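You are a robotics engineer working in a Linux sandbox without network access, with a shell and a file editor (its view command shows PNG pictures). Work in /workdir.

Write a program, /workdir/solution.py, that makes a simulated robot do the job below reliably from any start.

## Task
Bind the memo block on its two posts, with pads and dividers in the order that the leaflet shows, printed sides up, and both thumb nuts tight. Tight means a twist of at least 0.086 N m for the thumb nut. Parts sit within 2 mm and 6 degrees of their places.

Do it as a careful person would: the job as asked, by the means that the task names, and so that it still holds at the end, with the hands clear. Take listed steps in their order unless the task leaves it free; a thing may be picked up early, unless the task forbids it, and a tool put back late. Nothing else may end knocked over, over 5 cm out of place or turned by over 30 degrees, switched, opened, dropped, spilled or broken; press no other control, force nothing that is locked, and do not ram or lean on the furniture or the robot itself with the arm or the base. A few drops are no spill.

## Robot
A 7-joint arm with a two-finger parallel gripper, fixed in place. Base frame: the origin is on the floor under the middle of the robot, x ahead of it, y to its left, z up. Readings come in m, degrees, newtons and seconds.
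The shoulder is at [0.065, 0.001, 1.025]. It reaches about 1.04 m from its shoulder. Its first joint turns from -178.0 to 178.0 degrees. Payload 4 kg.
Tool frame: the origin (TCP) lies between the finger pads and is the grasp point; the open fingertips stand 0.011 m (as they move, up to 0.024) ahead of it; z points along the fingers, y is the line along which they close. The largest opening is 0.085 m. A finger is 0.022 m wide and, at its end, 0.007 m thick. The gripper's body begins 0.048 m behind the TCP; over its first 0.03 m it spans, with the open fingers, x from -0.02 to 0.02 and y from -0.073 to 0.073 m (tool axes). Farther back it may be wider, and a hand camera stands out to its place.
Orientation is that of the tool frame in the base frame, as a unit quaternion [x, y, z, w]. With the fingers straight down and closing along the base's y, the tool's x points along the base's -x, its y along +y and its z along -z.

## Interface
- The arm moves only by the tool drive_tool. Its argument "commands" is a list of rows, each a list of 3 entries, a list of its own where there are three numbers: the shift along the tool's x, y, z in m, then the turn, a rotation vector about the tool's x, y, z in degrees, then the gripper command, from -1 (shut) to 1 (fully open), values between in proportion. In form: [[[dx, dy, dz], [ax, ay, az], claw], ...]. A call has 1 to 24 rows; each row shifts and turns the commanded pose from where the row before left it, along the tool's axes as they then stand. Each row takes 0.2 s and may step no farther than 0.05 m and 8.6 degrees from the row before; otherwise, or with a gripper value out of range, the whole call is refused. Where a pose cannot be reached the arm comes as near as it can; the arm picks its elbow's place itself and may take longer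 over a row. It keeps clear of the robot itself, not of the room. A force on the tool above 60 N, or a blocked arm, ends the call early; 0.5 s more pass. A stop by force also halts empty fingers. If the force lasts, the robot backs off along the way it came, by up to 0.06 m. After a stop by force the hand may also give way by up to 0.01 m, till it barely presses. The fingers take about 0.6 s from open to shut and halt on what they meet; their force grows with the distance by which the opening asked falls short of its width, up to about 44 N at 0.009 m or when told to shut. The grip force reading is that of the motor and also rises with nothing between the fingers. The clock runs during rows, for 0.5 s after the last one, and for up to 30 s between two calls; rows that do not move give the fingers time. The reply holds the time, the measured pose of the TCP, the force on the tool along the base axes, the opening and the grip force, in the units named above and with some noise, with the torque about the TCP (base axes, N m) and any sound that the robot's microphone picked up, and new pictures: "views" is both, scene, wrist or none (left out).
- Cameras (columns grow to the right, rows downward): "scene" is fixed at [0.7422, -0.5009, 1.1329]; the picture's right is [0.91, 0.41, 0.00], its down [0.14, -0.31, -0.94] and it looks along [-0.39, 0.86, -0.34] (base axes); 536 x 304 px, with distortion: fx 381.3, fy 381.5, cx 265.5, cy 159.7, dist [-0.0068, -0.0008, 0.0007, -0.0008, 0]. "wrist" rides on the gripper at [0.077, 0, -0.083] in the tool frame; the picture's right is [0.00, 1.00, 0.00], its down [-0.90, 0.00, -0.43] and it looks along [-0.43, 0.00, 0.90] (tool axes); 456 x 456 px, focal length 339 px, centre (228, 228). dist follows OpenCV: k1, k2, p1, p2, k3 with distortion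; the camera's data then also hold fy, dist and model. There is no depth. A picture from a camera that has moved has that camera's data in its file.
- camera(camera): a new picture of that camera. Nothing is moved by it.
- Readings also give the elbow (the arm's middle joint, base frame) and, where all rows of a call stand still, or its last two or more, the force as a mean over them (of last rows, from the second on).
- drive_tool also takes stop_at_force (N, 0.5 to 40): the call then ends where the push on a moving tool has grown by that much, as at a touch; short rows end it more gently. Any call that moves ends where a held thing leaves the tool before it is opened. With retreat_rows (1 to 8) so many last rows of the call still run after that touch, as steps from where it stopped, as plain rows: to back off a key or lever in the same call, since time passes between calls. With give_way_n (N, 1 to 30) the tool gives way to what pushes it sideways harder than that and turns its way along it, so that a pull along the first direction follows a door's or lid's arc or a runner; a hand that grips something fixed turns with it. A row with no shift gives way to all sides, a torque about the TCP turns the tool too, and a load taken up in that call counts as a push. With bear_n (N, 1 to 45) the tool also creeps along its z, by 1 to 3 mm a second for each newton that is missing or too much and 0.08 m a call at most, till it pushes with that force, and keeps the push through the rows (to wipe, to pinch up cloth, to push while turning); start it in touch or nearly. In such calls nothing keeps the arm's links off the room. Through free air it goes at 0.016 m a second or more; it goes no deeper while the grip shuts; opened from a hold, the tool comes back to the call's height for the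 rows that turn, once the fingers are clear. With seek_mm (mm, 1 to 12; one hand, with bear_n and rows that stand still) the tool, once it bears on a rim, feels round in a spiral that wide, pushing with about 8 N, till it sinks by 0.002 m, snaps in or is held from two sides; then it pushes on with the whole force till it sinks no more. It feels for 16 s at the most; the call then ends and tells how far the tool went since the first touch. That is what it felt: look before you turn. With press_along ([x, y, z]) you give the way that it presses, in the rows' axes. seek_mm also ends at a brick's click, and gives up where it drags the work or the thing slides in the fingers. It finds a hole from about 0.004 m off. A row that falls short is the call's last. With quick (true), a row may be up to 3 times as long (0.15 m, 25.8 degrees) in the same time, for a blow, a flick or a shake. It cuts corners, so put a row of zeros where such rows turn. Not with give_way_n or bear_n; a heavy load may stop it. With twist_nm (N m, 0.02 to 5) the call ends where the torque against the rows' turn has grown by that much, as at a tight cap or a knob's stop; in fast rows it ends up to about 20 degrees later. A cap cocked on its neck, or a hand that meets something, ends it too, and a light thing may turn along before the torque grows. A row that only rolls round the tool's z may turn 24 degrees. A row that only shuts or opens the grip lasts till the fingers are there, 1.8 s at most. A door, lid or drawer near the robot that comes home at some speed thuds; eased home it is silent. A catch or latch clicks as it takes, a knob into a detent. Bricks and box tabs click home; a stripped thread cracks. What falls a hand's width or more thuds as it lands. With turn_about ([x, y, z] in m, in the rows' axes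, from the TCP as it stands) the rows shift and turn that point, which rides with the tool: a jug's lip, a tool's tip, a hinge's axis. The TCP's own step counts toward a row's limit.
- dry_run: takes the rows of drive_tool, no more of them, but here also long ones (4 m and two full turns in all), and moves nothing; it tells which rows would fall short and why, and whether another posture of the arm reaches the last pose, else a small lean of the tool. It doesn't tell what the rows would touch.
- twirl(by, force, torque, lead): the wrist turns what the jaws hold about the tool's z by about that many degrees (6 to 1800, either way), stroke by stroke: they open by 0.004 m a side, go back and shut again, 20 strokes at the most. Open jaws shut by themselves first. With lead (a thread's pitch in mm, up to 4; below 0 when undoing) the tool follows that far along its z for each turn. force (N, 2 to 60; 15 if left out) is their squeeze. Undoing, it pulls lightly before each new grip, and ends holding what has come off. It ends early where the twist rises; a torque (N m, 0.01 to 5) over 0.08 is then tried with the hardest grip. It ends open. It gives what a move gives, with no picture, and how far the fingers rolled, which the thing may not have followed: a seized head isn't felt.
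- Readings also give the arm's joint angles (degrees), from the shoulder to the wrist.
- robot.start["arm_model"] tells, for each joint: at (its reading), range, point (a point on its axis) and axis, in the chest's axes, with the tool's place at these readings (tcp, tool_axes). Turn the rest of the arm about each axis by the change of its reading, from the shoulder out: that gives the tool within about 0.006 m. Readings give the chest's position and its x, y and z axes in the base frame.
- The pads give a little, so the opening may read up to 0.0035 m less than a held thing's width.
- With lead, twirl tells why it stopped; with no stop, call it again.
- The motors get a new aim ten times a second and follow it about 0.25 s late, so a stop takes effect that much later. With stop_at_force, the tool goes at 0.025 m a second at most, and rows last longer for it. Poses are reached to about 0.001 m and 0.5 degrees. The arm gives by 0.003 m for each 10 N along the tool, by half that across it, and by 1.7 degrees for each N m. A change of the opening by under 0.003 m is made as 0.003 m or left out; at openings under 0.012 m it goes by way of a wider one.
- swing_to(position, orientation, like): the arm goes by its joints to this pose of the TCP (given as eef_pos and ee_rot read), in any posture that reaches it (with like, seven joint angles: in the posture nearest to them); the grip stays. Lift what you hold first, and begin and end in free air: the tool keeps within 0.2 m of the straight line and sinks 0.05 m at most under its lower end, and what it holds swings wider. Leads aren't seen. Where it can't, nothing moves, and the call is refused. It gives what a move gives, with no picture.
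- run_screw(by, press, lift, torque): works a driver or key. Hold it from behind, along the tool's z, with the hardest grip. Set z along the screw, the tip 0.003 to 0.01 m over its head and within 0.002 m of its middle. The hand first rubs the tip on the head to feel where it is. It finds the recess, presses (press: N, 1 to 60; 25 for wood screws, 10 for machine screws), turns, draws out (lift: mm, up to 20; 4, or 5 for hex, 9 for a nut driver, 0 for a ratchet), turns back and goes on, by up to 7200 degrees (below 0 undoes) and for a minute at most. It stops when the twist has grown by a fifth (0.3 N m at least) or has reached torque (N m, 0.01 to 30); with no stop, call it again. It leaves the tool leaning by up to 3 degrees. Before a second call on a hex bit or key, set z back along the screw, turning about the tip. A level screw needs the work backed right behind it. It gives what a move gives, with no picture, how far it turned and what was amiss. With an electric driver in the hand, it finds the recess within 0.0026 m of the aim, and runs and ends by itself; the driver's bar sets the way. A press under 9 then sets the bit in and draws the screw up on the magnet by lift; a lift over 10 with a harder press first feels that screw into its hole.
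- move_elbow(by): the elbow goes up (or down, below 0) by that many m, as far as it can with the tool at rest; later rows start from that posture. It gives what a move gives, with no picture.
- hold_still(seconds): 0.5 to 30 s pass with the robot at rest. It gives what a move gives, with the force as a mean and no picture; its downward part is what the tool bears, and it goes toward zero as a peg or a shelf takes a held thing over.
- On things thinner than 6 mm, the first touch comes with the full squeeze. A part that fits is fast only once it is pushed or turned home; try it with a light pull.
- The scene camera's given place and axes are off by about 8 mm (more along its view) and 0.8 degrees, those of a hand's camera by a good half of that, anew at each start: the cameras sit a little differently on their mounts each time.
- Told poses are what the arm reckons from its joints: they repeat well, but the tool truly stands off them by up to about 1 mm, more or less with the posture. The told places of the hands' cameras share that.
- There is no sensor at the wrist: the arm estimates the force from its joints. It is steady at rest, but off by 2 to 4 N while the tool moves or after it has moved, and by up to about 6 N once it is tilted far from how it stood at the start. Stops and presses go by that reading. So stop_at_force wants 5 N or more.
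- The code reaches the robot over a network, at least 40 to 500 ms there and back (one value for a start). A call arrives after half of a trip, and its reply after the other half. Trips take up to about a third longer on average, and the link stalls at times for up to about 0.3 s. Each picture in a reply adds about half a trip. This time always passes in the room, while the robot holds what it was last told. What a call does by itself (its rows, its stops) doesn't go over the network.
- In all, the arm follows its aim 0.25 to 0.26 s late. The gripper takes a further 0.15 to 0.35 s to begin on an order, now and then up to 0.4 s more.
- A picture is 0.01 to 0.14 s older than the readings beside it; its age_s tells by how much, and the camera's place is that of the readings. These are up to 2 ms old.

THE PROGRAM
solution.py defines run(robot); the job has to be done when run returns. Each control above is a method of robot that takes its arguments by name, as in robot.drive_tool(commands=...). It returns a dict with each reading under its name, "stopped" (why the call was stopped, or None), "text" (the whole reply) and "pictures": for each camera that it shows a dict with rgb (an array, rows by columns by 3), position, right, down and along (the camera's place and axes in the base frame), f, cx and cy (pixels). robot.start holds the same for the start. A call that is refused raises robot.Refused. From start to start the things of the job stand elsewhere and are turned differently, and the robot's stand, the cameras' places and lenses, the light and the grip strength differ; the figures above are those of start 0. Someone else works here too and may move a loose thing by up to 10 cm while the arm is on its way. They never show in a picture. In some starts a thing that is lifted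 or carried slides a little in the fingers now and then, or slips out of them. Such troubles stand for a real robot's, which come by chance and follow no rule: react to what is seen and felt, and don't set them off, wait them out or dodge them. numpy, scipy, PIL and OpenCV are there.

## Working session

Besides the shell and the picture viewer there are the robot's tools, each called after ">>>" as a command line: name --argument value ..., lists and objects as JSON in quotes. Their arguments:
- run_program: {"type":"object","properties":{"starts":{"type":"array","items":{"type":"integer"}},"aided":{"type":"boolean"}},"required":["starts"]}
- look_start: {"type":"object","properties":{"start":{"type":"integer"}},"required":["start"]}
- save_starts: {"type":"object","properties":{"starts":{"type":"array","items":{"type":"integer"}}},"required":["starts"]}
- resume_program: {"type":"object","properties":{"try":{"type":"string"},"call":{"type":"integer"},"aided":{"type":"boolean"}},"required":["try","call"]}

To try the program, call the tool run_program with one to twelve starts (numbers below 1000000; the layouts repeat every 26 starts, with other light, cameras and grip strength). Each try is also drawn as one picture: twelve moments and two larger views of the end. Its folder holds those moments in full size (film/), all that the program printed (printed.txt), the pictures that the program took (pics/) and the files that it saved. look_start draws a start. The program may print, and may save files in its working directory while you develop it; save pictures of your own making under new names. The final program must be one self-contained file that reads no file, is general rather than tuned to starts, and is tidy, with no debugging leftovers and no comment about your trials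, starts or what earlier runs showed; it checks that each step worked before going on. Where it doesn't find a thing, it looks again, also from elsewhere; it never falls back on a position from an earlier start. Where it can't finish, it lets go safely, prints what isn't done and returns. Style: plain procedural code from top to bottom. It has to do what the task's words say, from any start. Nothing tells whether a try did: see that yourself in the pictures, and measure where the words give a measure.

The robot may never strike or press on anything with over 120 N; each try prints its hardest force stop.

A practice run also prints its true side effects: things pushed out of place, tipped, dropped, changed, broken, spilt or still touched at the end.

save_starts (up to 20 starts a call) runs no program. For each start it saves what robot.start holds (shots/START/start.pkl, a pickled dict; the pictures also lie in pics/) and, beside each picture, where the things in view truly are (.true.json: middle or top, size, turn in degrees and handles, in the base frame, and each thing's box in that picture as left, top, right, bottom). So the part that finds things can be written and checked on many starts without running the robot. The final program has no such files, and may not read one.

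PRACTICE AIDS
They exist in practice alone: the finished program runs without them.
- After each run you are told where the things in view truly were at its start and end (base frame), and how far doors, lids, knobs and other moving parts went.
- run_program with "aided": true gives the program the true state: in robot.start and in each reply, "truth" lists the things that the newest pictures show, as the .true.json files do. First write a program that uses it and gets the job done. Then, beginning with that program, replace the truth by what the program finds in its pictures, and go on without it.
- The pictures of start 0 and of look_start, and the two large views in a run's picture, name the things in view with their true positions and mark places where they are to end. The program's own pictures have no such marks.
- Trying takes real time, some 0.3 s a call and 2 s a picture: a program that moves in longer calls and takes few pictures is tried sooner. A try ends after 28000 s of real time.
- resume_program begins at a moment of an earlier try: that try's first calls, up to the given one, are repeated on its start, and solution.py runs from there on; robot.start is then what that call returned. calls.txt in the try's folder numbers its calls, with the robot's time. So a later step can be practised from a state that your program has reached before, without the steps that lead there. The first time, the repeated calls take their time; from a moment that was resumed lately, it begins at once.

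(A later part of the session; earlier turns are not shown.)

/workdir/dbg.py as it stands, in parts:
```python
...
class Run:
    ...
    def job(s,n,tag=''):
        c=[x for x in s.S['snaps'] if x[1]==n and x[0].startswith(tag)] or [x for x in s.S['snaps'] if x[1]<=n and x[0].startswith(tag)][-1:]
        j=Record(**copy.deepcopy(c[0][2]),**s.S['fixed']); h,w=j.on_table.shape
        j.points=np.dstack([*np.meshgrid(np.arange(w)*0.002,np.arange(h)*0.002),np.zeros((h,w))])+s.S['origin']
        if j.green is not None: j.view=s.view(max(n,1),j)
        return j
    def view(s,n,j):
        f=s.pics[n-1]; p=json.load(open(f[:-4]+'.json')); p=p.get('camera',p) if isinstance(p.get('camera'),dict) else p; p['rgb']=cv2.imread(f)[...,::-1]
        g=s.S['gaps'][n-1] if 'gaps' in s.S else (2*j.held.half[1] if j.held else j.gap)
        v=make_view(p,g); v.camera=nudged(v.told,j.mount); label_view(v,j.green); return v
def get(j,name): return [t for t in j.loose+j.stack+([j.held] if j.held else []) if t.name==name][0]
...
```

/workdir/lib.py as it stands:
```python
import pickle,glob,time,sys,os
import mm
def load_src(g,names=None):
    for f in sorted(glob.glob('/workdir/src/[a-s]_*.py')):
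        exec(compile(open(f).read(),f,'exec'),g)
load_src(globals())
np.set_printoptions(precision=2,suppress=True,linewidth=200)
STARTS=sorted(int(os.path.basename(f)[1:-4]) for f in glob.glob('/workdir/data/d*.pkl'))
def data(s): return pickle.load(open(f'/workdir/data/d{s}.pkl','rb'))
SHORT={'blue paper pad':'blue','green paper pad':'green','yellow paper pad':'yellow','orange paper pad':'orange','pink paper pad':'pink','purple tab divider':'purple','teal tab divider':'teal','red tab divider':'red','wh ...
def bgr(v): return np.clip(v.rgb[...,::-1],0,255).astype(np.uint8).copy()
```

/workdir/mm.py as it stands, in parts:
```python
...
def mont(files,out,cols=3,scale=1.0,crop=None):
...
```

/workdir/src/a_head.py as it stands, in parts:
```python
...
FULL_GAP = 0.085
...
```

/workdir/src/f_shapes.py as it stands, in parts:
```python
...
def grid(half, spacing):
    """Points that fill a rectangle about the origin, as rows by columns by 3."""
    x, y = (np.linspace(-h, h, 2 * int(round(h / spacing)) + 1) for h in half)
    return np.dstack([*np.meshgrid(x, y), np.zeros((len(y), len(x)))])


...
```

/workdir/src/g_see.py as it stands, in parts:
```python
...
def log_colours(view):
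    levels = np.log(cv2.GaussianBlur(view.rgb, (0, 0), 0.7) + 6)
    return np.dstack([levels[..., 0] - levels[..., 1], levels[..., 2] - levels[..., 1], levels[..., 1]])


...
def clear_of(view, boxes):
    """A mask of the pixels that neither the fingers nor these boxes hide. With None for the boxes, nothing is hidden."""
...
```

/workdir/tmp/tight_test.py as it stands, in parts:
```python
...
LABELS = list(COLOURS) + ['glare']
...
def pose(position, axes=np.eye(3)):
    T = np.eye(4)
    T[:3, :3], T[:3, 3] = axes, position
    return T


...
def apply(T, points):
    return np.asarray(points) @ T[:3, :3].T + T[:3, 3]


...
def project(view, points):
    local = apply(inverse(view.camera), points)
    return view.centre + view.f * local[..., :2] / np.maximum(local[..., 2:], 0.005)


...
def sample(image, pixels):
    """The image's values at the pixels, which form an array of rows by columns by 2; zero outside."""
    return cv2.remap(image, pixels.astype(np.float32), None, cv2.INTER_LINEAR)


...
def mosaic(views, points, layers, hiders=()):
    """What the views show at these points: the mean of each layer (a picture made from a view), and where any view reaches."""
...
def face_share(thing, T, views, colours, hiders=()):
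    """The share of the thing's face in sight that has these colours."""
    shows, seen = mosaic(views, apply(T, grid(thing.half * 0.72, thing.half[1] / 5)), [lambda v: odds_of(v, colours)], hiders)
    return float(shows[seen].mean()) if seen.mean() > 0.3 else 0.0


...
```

```bash
cd /workdir && cat runs/033_start111/log.txt | cut -c1-200 | head -75; python3 - <<'P'
from dbg import *
r=Run('033_start111')
mm.mont([r.pics[n-1] for n in (13,14,15,16,17,18,19,28,29,30,31,32)],'tmp/m.png',4,0.8)
P
```

```text
    0 v0   take_stock
    1 v0    swing (107.0 452.1 1106.7 y84.1 t40.0)
    9 v0    swing -> None 
   23 v5    ODD [-3.2, -11.3, -38.4, 135.3, 45.9, -15.8, -47.1] bend -11 roll -1
   24 v6    swing (359.0 289.4 1115.4 y44.1 t20.0)
   29 v6    swing -> None 
   29 v6    find_base [   ] -> True (493.8 458.7 766.0 y115.8 t0.0)
   47 v9    find_base [] -> True (494.3 456.9 766.0 y115.9 t0.0)
   47 v9    find_base [] -> True (494.0 457.7 766.0 y115.9 t0.0)
   47 v9    find_base [] -> True (493.5 457.3 766.0 y115.4 t0.0)
   55 v9    feel  -> 8.40m touch z792.5
   56 v9    find_base [  ] -> True (494.0 457.3 766.6 y115.8 t0.0)
   56 v9    calibrate_at_base [   ] -> True mount [ 2.86 -1.79 -1.37] [-0.36  0.45 -0.51] table 740.6 base (494.0 457.3 766.6 y115.8 t0.0)
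   56 v9   take_stock -> True 
   56 v9   pick_up blue True
   69 v10   best_grasp blue -> plan(spin180 lean46 shift44 depth4.6 cost1.1 roll-103 direct) (198.7 459.8 757.6 y-175.4 t0.0) sh0.97
   77 v11   best_grasp blue -> plan(spin180 lean46 shift40 depth4.3 cost1.0 roll-102 direct) (198.8 460.0 759.0 y-175.4 t0.2) sh0.95
   86 v11   feel  -> 0.16m  z777.1
   90 v12   refit_held  -> 1.07m (23.2 -0.2 50.7 y179.9 t45.3) gap51.8 F28 sh0.63 0.93
   90 v12  pick_up -> True gap51.8 F28
   90 v12  toppling_pose blue -> (459.0 302.5 841.5 y-60.5 t66.7) 
   99 v12  feel  -> -0.10m  z840.1
  112 v14  FLIPPED blue
  112 v14  look_for blue
  115 v15  look_for -> True 
  115 v15  (460.9 296.3 744.6 y119.6 t0.0)
  115 v15  pick_up blue False
  119 v16   best_grasp blue -> plan(spin0 lean14 shift0 depth5.0 cost1.0 roll92 INDIRECT) (460.9 296.2 744.6 y119.5 t0.0) sh0.97
  126 v17   best_grasp blue -> plan(spin0 lean14 shift0 depth5.0 cost1.0 roll92 INDIRECT) (461.2 295.7 744.6 y119.5 t0.0) sh0.96
  134 v17   feel  -> 0.70m  z762.9
  139 v18   refit_held  -> 0.79m (-5.3 -0.1 18.0 y0.2 t14.1) gap51.8 F27 sh0.55 0.86
  139 v18  pick_up -> True gap51.8 F27
  139 v18  set_down
  139 v18   best_grasp blue -> plan(spin180 lean46 shift36 depth5.0 cost0.9 roll-124 direct) (459.2 302.5 744.6 y120.0 t0.0) sh0.96
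  139 v18   parking_pose blue -> (458.9 303.2 763.4 y120.1 t14.1) 
  142 v19   refit_held  -> 0.00m (-5.3 -0.1 18.0 y0.2 t14.1) gap51.8 F27 sh0.86 0.86
  144 v19   feel  -> -0.50m  z765.0
  147 v19  set_down -> None 
  147 v19  pick_up teal True
  150 v20   lying_on teal -> [pink] 
  150 v20   pick_up pink False 1
  154 v21    best_grasp pink -> plan(spin180 lean14 shift0 depth3.9 cost0.9 roll-29 INDIRECT) (340.2 520.1 757.6 y-144.2 t0.0) sh0.99
  159 v22    best_grasp pink -> plan(spin180 lean14 shift0 depth4.8 cost0.8 roll-30 INDIRECT) (340.0 520.1 757.6 y-144.3 t0.0) sh0.95
  170 v22    feel  -> -0.58m  z775.0
  175 v23    refit_held  -> 1.43m (-4.6 -0.0 17.4 y179.8 t13.4) gap51.8 F27 sh0.39 0.84
  175 v23   pick_up -> True gap51.8 F27
  175 v23   set_down
  175 v23    best_grasp pink -> plan(spin180 lean14 shift0 depth5.0 cost0.8 roll-29 direct) (347.2 414.5 744.6 y-150.0 t0.0) sh0.95
  175 v23    parking_pose pink -> (347.6 414.7 762.6 y29.8 t13.4) 
  179 v24    refit_held  -> 0.00m (-4.6 -0.0 17.4 y179.8 t13.4) gap51.8 F27 sh0.86 0.88
  181 v24    feel  -> -0.21m  z764.5
  184 v24   set_down -> None 
  184 v24  pick_up -> False gap62.1 F0
  184 v24  pick_up teal True
  188 v25   best_grasp teal -> plan(spin180 lean46 shift48 depth3.1 cost2.1 roll93 direct) (348.4 577.9 753.9 y-49.3 t0.4) sh1.00
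  193 v25   ODD [8.6, 88.7, -83.8, 71.5, 46.0, 58.2, 64.9] bend 49 roll 93
  194 v26   best_grasp teal -> plan(spin180 lean46 shift48 depth3.0 cost2.2 roll93 direct) (348.5 577.8 753.8 y-49.3 t0.4) sh0.98
  197 v26   ODD [-0.4, 51.6, -87.6, 83.1, 40.6, 81.7, 48.6] bend 71 roll 91
  197 v26   swing (369.7 364.0 1010.6 y130.7 t15.5)
  198 v26    ODD [-0.3, 51.8, -87.6, 82.9, 40.6, 81.9, 48.8] bend 71 roll 91
  198 v26   swing -> None 
  201 v26   ODD [8.7, 88.7, -83.7, 71.0, 45.7, 58.7, 65.2] bend 50 roll 94
  202 v26   ODD [8.9, 90.8, -82.7, 70.3, 46.0, 57.7, 66.8] bend 49 roll 93
  204 v26   ODD [8.9, 90.8, -82.6, 70.6, 46.1, 57.5, 66.7] bend 48 roll 93
  205 v26   ODD [8.9, 91.4, -82.3, 70.4, 46.3, 57.1, 67.1] bend 48 roll 93
  205 v26   feel  -> -0.51m  z772.1
  208 v26   ODD [8.9, 91.7, -83.0, 70.6, 47.4, 57.4, 66.4] bend 47 roll 93
  209 v26   ODD [8.7, 88.7, -83.9, 71.0, 45.7, 58.8, 65.0] bend 50 roll 94
  210 v27   refit_held  -> 0.60m (28.4 0.1 56.9 y-179.9 t46.2) gap51.8 F27 sh0.85 0.96
  210 v27  pick_up -> True gap51.8 F27
  210 v27  toppling_pose teal -> (352.8 295.9 847.4 y150.2 t65.8) 
  213 v27  ODD [-0.2, 51.7, -87.6, 82.9, 40.3, 82.1, 48.4] bend 72 roll 91
  213 v27  swing (359.1 293.2 1010.6 y150.1 t19.8)
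  218 v27  swing -> None 
  224 v27  feel  -> 0.80m  z847.9
```

View /workdir/tmp/m.png

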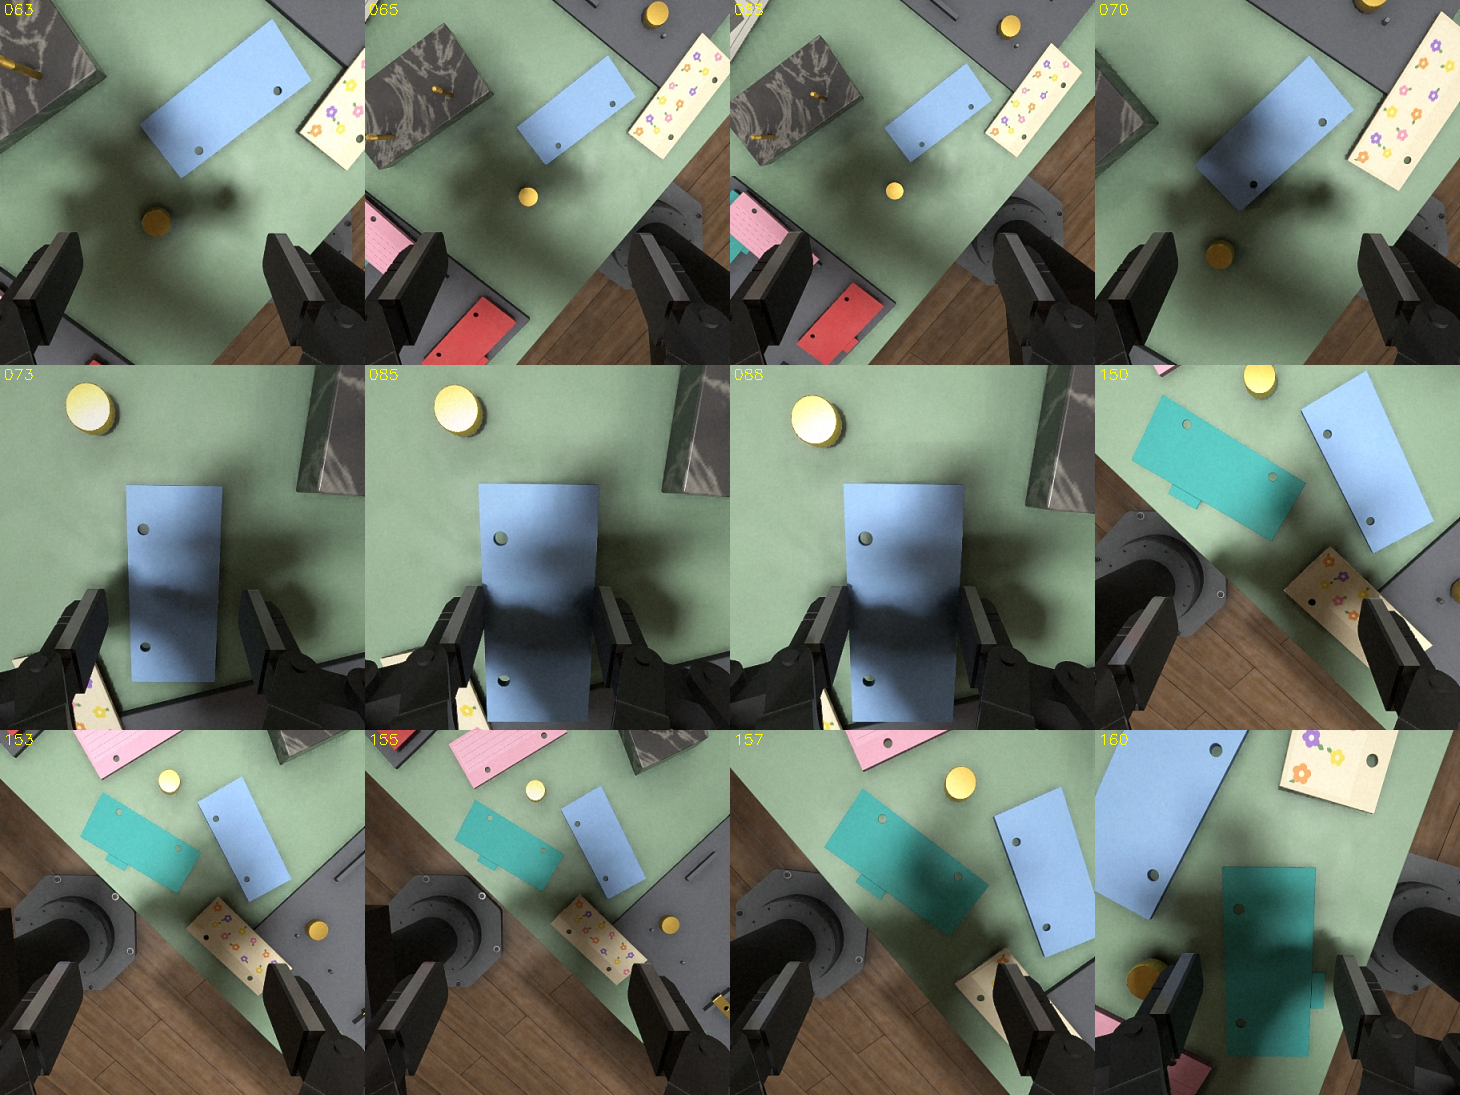

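```bash
cd /workdir && python3 - <<'P'
from dbg import *
import re
ims=[]
for d in ('032_start111','032_start110','032_start123','032_start114'):
    r=Run(d)
    seen={}
    for tag,n,st in r.S['snaps']:
        if tag.startswith('best_grasp'):
            name=tag.split()[1]
            if name in seen or name in('nut','strip'): continue
            j=r.job(n,tag)
            try: t=[x for x in j.loose if x.name==name][0]
            except: continue
            if t.pose is None: continue
            seen[name]=1
            v=r.view(n,j)
            pts=apply(t.pose,grid((0.064,0.036),0.0004)[::-1])
            ims.append(np.clip(sample(v.rgb,project(v,pts))[...,::-1],0,255).astype(np.uint8))
mm.mont(ims,'tmp/m.png',5,1.0)
P
```

```text
(no output)
```

View /workdir/tmp/m.png

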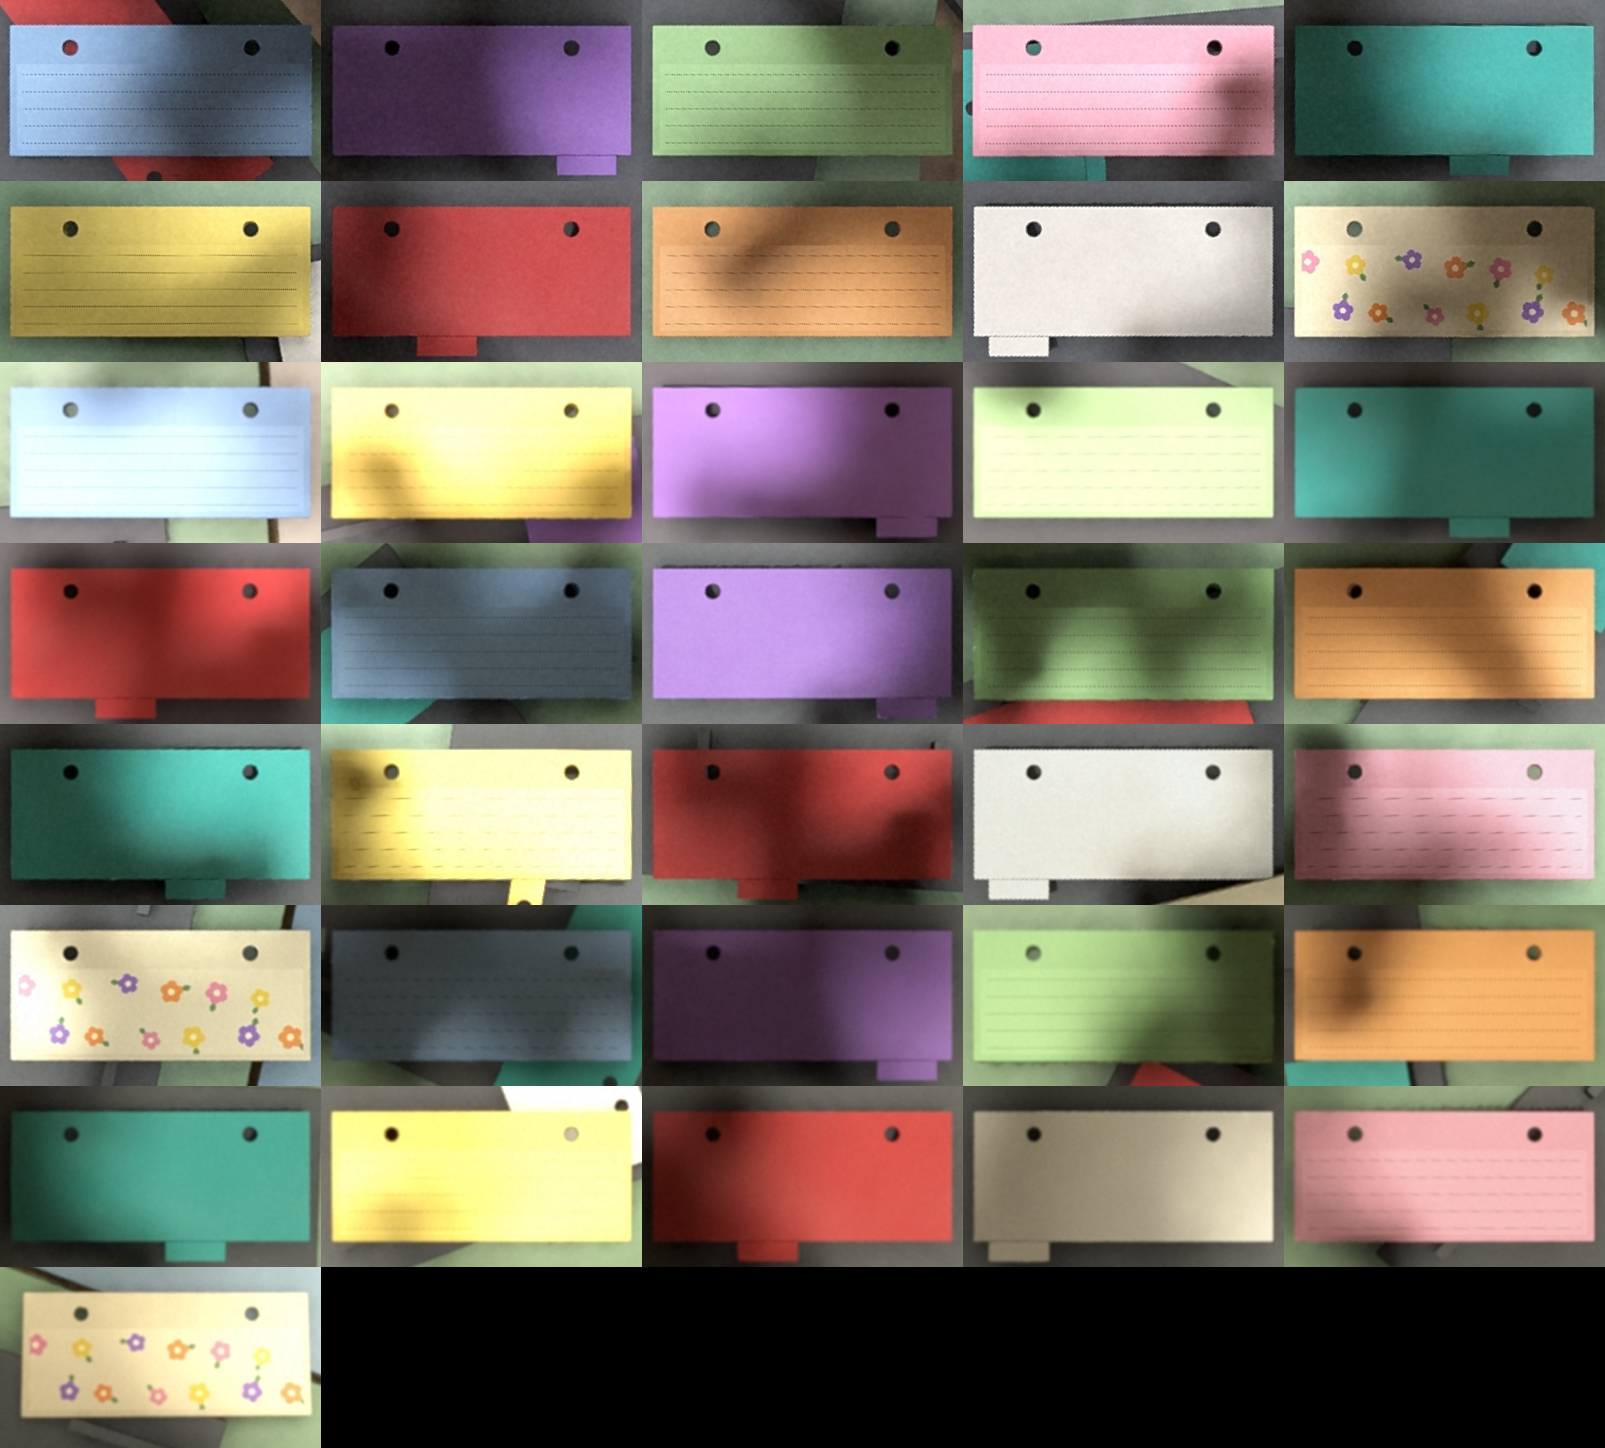

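```bash
cd /workdir && cat > tmp/faces.py <<'P'
import sys; sys.path.insert(0,'/workdir')
from dbg import *
out=[]
for d in sorted(glob.glob('runs/03[0-3]_*'))+sorted(glob.glob('runs/02[6-9]_*')):
    d=os.path.basename(d)
    try: r=Run(d)
    except Exception as e: continue
    if 'gaps' not in r.S: continue
    done=set()
    for tag,n,st in r.S['snaps']:
        if tag.startswith('best_grasp') and st['held'] is None:
            name=tag.split()[1]
            if (name,n) in done or name in('nut','strip'): continue
            done.add((name,n))
            j=r.job(n,tag)
            t=[x for x in j.loose if x.name==name]
            if not t or t[0].pose is None: continue
            t=t[0]; v=j.view
            pts=apply(t.pose,grid((0.064,0.036),0.0004))
            px=project(v,pts)
            out.append((d,n,name,sample(v.rgb,px).astype(np.float16),sample(clear_of(v,()),px)>0.99,np.linalg.norm(v.camera[:3,3]-t.pose[:3,3])))
pickle.dump(out,open('tmp/faces.pkl','wb')); print(len(out))
P
python3 tmp/faces.py && python3 - <<'P'
import pickle,numpy as np,cv2
np.set_printoptions(precision=1,suppress=True,linewidth=200)
F=pickle.load(open('/workdir/tmp/faces.pkl','rb'))
ys=np.linspace(-36,36,181)
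prof=[]
for d,n,name,im,cl,dist in F:
    if name in('blue','green','yellow','orange','pink') and dist<0.17:
        L=np.log(im.astype(np.float32)+10).sum(2)[:,35:-35]; c=cl[:,35:-35]
        p=(L*c).sum(1)/np.maximum(c.sum(1),1); prof.append(p-cv2.GaussianBlur(p[:,None],(1,0),0,sigmaY=5)[:,0])
p=np.median(prof,0)
for y,v in zip(ys,p):
    if abs(y)<25 and abs(v)>0.012: print('%.1f %.3f'%(y,v),end=' | ')
P
```

```text
254
-24.8 0.329 | -24.4 0.221 | -24.0 0.159 | -23.6 0.182 | -23.2 0.182 | -22.8 0.148 | -22.4 0.118 | -22.0 0.112 | -21.6 0.059 | -21.2 -0.240 | -20.8 -0.135 | -20.4 0.060 | -20.0 0.057 | -19.6 0.043 | -19.2 0.036 | -18.8 0.030 | -18.4 0.025 | -18.0 0.023 | -17.6 0.022 | -17.2 0.024 | -16.8 0.025 | -16.4 0.028 | -16.0 0.031 | -15.6 0.036 | -15.2 0.052 | -14.8 0.038 | -14.4 -0.152 | -14.0 -0.213 | -13.6 0.013 | -13.2 0.055 | -12.8 0.038 | -12.4 0.032 | -12.0 0.029 | -11.6 0.025 | -11.2 0.022 | -10.8 0.022 | -10.4 0.022 | -10.0 0.024 | -9.6 0.028 | -9.2 0.033 | -8.8 0.037 | -8.4 0.054 | -8.0 0.038 | -7.6 -0.200 | -7.2 -0.215 | -6.8 0.035 | -6.4 0.051 | -6.0 0.035 | -5.6 0.029 | -5.2 0.026 | -4.8 0.023 | -4.4 0.022 | -4.0 0.021 | -3.6 0.021 | -3.2 0.023 | -2.8 0.026 | -2.4 0.029 | -2.0 0.032 | -1.6 0.044 | -1.2 0.022 | -0.8 -0.214 | -0.4 -0.180 | 0.0 0.021 | 0.4 0.034 | 0.8 0.029 | 1.2 0.023 | 1.6 0.018 | 2.0 0.015 | 2.4 0.013 | 3.2 0.015 | 3.6 0.017 | 4.0 0.021 | 4.4 0.026 | 4.8 0.031 | 5.2 0.045 | 5.6 0.045 | 6.0 -0.106 | 6.4 -0.280 | 7.2 0.057 | 7.6 0.047 | 8.0 0.042 | 8.4 0.043 | 8.8 0.045 | 9.2 0.048 | 9.6 0.054 | 10.0 0.056 | 10.4 0.027 | 10.8 -0.014 | 11.6 0.012 | 12.0 0.032 | 12.4 0.047 | 12.8 0.076 | 13.2 0.108 | 13.6 0.128 | 14.0 0.087 | 14.8 -0.072 | 15.2 -0.102 | 15.6 -0.125 | 16.0 -0.142 | 16.4 -0.143 | 16.8 -0.136 | 17.2 -0.137 | 17.6 -0.134 |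 18.0 -0.131 | 18.4 -0.118 | 18.8 -0.093 | 19.2 -0.056 | 19.6 0.026 | 20.0 0.111 | 20.4 0.143 | 20.8 0.122 | 21.2 0.103 | 21.6 0.091 | 22.0 0.092 | 22.4 0.104 | 22.8 0.129 | 23.2 0.168 | 23.6 0.224 | 24.0 0.299 | 24.4 0.381 | 24.8 0.510 | 
```

```bash
cd /workdir && python3 - <<'P'
import pickle,numpy as np,cv2
np.set_printoptions(precision=3,suppress=True,linewidth=200)
F=pickle.load(open('/workdir/tmp/faces.pkl','rb'))
ys=np.linspace(-36,36,181)
res={}
for d,n,name,im,cl,dist in F:
    L=np.log(im.astype(np.float32)+10).sum(2)[:,30:-30]; c=cl[:,30:-30]
    dip=(L[:-8]+L[8:])/2-L[4:-4]; cc=c[:-8]&c[8:]&c[4:-4]
    p=(dip.clip(-.5,.5)*cc).sum(1)/np.maximum(cc.sum(1),1); yy=ys[4:-4]
    sc=max(np.median(np.interp(6.25-6.82*np.arange(5)+s,yy,p)) for s in np.arange(-.8,.81,.2))
    # speckle
    T=np.log(im.astype(np.float32)+10); t=np.dstack([T[...,0]-T[...,1],T[...,2]-T[...,1]])
    hp=np.linalg.norm(cv2.GaussianBlur(t,(0,0),2)-cv2.GaussianBlur(t,(0,0),10),axis=2)[35:105,30:-30]; c2=cv2.erode(cl.astype(np.uint8),np.ones((25,25)))[35:105,30:-30]>0
    sp=np.percentile(hp[c2],85) if c2.sum()>100 else -1
    res.setdefault(name,[]).append((sc,sp,d[:3]+'_'+d[9:],n,round(dist,2)))
for k,v in res.items():
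    v.sort(); print(k,len(v),'dip',np.percentile([x[0] for x in v],[0,10,50,90,100]),'speckle',np.percentile([x[1] for x in v],[0,10,50,90,100]))
    if k in('blue','green','yellow','orange','pink'): print('    ',[('%.3f'%x[0],*x[2:]) for x in v[:5]])
    else: print('    ',[('%.3f'%x[0],*x[2:]) for x in v[-3:]])
P
```

```text
blue 61 dip [0.002 0.169 0.257 0.328 0.343] speckle [0.008 0.01  0.012 0.014 0.022]
     [('0.002', '033_111', 17, np.float64(0.16)), ('0.003', '033_111', 16, np.float64(0.21)), ('0.106', '032_110', 10, np.float64(0.2)), ('0.124', '032_113', 10, np.float64(0.2)), ('0.135', '032_113', 14, np.float64(0.2))]
yellow 28 dip [0.053 0.122 0.257 0.353 0.382] speckle [0.014 0.016 0.022 0.033 0.04 ]
     [('0.053', '032_114', 43, np.float64(0.21)), ('0.108', '032_123', 54, np.float64(0.21)), ('0.117', '032_113', 47, np.float64(0.2)), ('0.124', '032_110', 18, np.float64(0.2)), ('0.147', '032_113', 43, np.float64(0.2))]
purple 37 dip [-0.004 -0.001  0.002  0.006  0.012] speckle [0.011 0.013 0.017 0.021 0.024]
     [('0.007', '032_113', 22, np.float64(0.15)), ('0.008', '032_116', 51, np.float64(0.16)), ('0.012', '032_116', 39, np.float64(0.16))]
green 16 dip [0.103 0.135 0.257 0.315 0.317] speckle [0.005 0.008 0.015 0.024 0.028]
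     [('0.103', '032_110', 29, np.float64(0.2)), ('0.121', '032_113', 28, np.float64(0.2)), ('0.149', '032_114', 24, np.float64(0.21)), ('0.175', '032_114', 25, np.float64(0.16)), ('0.194', '032_123', 31, np.float64(0.21))]
teal 16 dip [-0.004 -0.001  0.001  0.005  0.006] speckle [0.017 0.018 0.023 0.028 0.032]
     [('0.005', '032_111', 37, np.float64(0.16)), ('0.005', '032_123', 48, np.float64(0.16)), ('0.006', '032_123', 47, np.float64(0.21))]
red 30 dip [-0.001  0.     0.003  0.007  0.012] speckle [0.015 0.026 0.027 0.039 0.042]
     [('0.010', '032_123', 61, np.float64(0.21)), ('0.012', '032_111', 55, np.float64(0.15)), ('0.012', '032_113', 60, np.float64(0.15))]
pink 16 dip [0.114 0.161 0.262 0.312 0.331] speckle [0.007 0.008 0.015 0.02  0.021]
     [('0.114', '032_113', 80, np.float64(0.2)), ('0.138', '032_114', 71, np.float64(0.21)), ('0.184', '032_113', 81, np.float64(0.15)), ('0.200', '032_114', 72, np.float64(0.15)), ('0.236', '032_118', 90, np.float64(0.21))]
orange 23 dip [0.128 0.162 0.261 0.33  0.344] speckle [0.01  0.011 0.018 0.029 0.034]
     [('0.128', '032_113', 66, np.float64(0.2)), ('0.130', '032_113', 55, np.float64(0.2)), ('0.162', '032_114', 32, np.float64(0.21)), ('0.162', '032_114', 57, np.float64(0.21)), ('0.194', '032_113', 67, np.float64(0.15))]
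white 12 dip [-0.001 -0.001  0.     0.003  0.005] speckle [0.003 0.004 0.006 0.008 0.016]
     [('0.003', '032_118', 80, np.float64(0.16)), ('0.003', '032_123', 79, np.float64(0.21)), ('0.005', '032_111', 69, np.float64(0.16))]
cover 15 dip [-0.007 -0.007 -0.003  0.005  0.011] speckle [0.092 0.114 0.145 0.172 0.181]
     [('0.003', '032_111', 83, np.float64(0.16)), ('0.006', '033_111', 51, np.float64(0.16)), ('0.011', '032_114', 85, np.float64(0.21))]
```

```bash
cd /workdir && cat t5.py truth.py | head -70; ls tmp/*.pkl tmp/*.py; ls runs | tr '\n' ' '; ls runs/032_start110
```

```text
from t3 import *
def newjob(d):
    job=Record(table_z=TABLE_Z,stack=[],nuts_on=[],bearing=table_bearing(d['start']['pictures']['scene']),parts=make_parts())
    job.loose=list(job.parts.values())+[make_nut(),make_nut()]
    job.leaflet=make_thing('leaflet',['white','grey'],(0.42,0.3,0.001)); job.base=make_thing('base',['grey','white','cream'],(0.14,0.074,BASE_HEIGHT))
    return job
if __name__=='__main__':
  ims=[]
  for s in STARTS:
    t0=time.time()
    d=data(s); V=[make_view(x['pic'],x['gap']) for x in d['shots'][:6]]; job=newjob(d); tc=table_colour(V[:5])
    for v in V: label_view(v,tc)
    pairs=shared_spots(V); job.mount=fit_mount(pairs)
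    for v in V: v.camera=nudged(v.told,job.mount)
    ok=find_leaflet(job,V,pairs); order=read_order(job,V[5]); names=[*PADS,*TAB_MIDDLES]
    mf=job.misfit[np.arange(9),[names.index(o) for o in order]]; second=np.sort(job.misfit,1)[:,1]
    map_table(job,V[:5]); sc,T=scan(job,job.base,V[:5],TABLE_Z+BASE_HEIGHT,fixed_boxes(job)); job.base.pose,sh=fit(job.base,T,V[:5],fixed_boxes(job),LEVEL)
    refresh(job,V[:5])
    print(s,ok,order=='blue purple green teal yellow red orange white pink'.split(),mf.max().round(2),(second-mf).min().round(2),'base',round(sc,2),round(sh,2),'t',round(time.time()-t0,1),end=' | ')
    for t in d['truth']:
        n=SHORT.get(t['name'],'board' if t['name'] in('pad board','cover board') else None)
        c=[p for p in job.loose+job.boards+[job.base] if p.name==n and p.pose is not None]
        if n is None: continue
        if not c: print('MISSING',n,end=' '); continue
        p=min(c,key=lambda p:np.linalg.norm(p.pose[:3,3]-t['centre'])); e=err(p.pose,t,p)
        if n in('strip','base','board'): e[3]=wrap(2*e[3])/2
        if n=='nut': e[3]=0
        if n in('base','board'): e[2]=0
        if abs(e[:2]).max()>4 or abs(e[2])>8 or abs(e[3])>3 or abs(e[4])>6: print(n,e.round(0),round(getattr(p,'score',0),2),end=' ')
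    print()
import json,pickle
def truth(s):
    T={}
    for c in ['scene','wrist']:
        for t in json.load(open(f'/workdir/shots/{s}/pics/000_{c}.true.json'))['things']:
            T[(t['name'],tuple(t['centre']))]=t
    return [t for k,t in sorted(T.items())]
tmp/a.py
tmp/cal.py
tmp/col.pkl
tmp/faces.pkl
tmp/faces.py
tmp/fb.py
tmp/fin.py
tmp/mounts.pkl
tmp/t.py
tmp/tight_test.py
002_start1 004_start2 006_start2 007_start12 007_start18 007_start7 008_start12 009_start12 010_start12 011_start12 012_start12 013_start12 014_start12 015_start104 015_start105 015_start107 015_start109 015_start112 015_start113 015_start115 015_start116 015_start118 015_start122 015_start123 015_start129 016_start115 017_start104 017_start107 018_start104 018_start107 019_start104 019_start107 020_start107 021_start104 021_start107 021_start108 021_start109 022_start105 022_start109 022_start112 022_start113 022_start116 022_start118 022_start123 022_start129 023_start105 023_start108 023_start109 023_start112 023_start113 023_start116 023_start118 023_start123 023_start129 024_start105 025_start105 026_start105 027_start105 028_start105 029_start105 030_start105 031_start105 032_start106 032_start110 032_start111 032_start113 032_start114 032_start116 032_start118 032_start123 033_start111 calls.txt
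film
film.png
log.txt
pics
printed.txt
snaps.pkl
solution.py
```

```bash
cd /workdir && cat > tmp/surv.py <<'P'
import sys; sys.path.insert(0,'/workdir')
from dbg import *
RUNS=[os.path.basename(d) for d in sorted(glob.glob('/workdir/runs/032_*')+glob.glob('/workdir/runs/023_*')+glob.glob('/workdir/runs/021_*104')+glob.glob('/workdir/runs/021_*107'))]
def survey_of(d):
    r=Run(d); r.S.setdefault('gaps',[FULL_GAP]*400)
    tag,n,st=[x for x in r.S['snaps'] if x[0].startswith('pick_up')][0]
    j=r.job(n,tag); V=[r.view(k,j) for k in range(n-8,n-3)]
    old={id(t):t for t in j.loose}
    return r,j,V
P
python3 - <<'P'
import sys; sys.path.insert(0,'/workdir/tmp')
from surv import *
def speckle(T,views,hid=()):
    pts=apply(T,grid((0.056,0.022),0.001))
    a,b,seen=mosaic(views,pts,[lambda v,k=k: log_colours(v)[...,k].copy() for k in (0,1)],hid)
    t=np.dstack([a,b]); hp=np.linalg.norm(t-cv2.medianBlur(t[...,0],5)[...,None]*0-cv2.GaussianBlur(t,(0,0),4),axis=2)
    ok=cv2.erode(seen.astype(np.uint8),np.ones((11,11)))>0
    return np.array([np.percentile(h[o],90) if o.sum()>200 else -1 for h,o in zip(np.array_split(hp,3,1),np.array_split(ok,3,1))])
for d in RUNS:
    try: r,j,V=survey_of(d)
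    except Exception as e: print(d,'ERR',e); continue
    print(d,end=' ')
    for n in('white','cover'):
        t=get(j,n)
        if t.pose is None: print(n,None,end=' '); continue
        print(n,speckle(t.pose,V).round(3)*100,'own%.2f glare%.2f'%(face_share(t,t.pose,V,t.colours),face_share(t,t.pose,V,[len(LABELS)-1])),end='   ')
    print()
P
```

```text
021_start104 white [0.4 0.3 0.4] own0.89 glare0.37   cover [6.7 7.4 8. ] own0.62 glare0.00   
021_start107 white [7.1 7.  1.1] own0.56 glare0.44   cover [8.1 8.9 9. ] own0.77 glare0.01   
023_start105 white [0.4 0.3 0.3] own0.92 glare0.91   cover [2.6 3.5 4.1] own0.14 glare0.86   
023_start108 white [1.  0.2 0.2] own0.65 glare0.65   cover [5.  5.7 6.8] own0.67 glare0.01   
023_start109 white [0.5 0.4 0.5] own0.86 glare0.09   cover [ 9.3 10.1 10.9] own0.72 glare0.00   
023_start112 white [0.4 0.4 0.4] own0.85 glare0.64   cover [5.1 5.9 6.6] own0.55 glare0.27   
023_start113 ERR list index out of range
023_start116 white [7.5 4.7 0.2] own0.77 glare0.58   cover [4.2 5.2 5.9] own0.41 glare0.79   
023_start118 white [0.3 0.2 0.3] own0.91 glare0.76   cover [4.8 4.9 7.2] own0.31 glare0.53   
023_start123 white [0.3 0.4 0.4] own0.85 glare0.71   cover [6.1 4.9 5.3] own0.27 glare0.72   
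023_start129 white [2.4 0.2 0.3] own0.80 glare0.42   cover [8.  8.3 8.8] own0.52 glare0.02   
032_start106 white [0.4 0.5 4.7] own0.73 glare0.35   cover [4.5 5.7 5.1] own0.29 glare0.39   
032_start110 white [3.8 3.4 4.5] own0.66 glare0.88   cover [11.4  1.5  1.9] own0.00 glare0.00   
032_start111 white [0.5 0.4 7. ] own0.89 glare0.90   cover [7.9 8.7 9.1] own0.60 glare0.40   
032_start113 white [0.2 0.2 0.2] own0.89 glare0.84   cover [5.2 6.1 6.6] own0.54 glare0.00   
032_start114 white [0.4 0.4 7.2] own0.76 glare0.76   cover [6.5 5.9 7. ] own0.53 glare0.28   
032_start116 white [7.3 4.4 0.2] own0.77 glare0.59   cover [4.2 5.  5.7] own0.41 glare0.79   
032_start118 white [0.3 0.2 0.3] own0.91 glare0.75   cover [5.  6.3 6.5] own0.32 glare0.51   
032_start123 white [0.4 0.5 0.4] own0.81 glare0.69   cover [5.9 5.2 5.8] own0.28 glare0.67   
```

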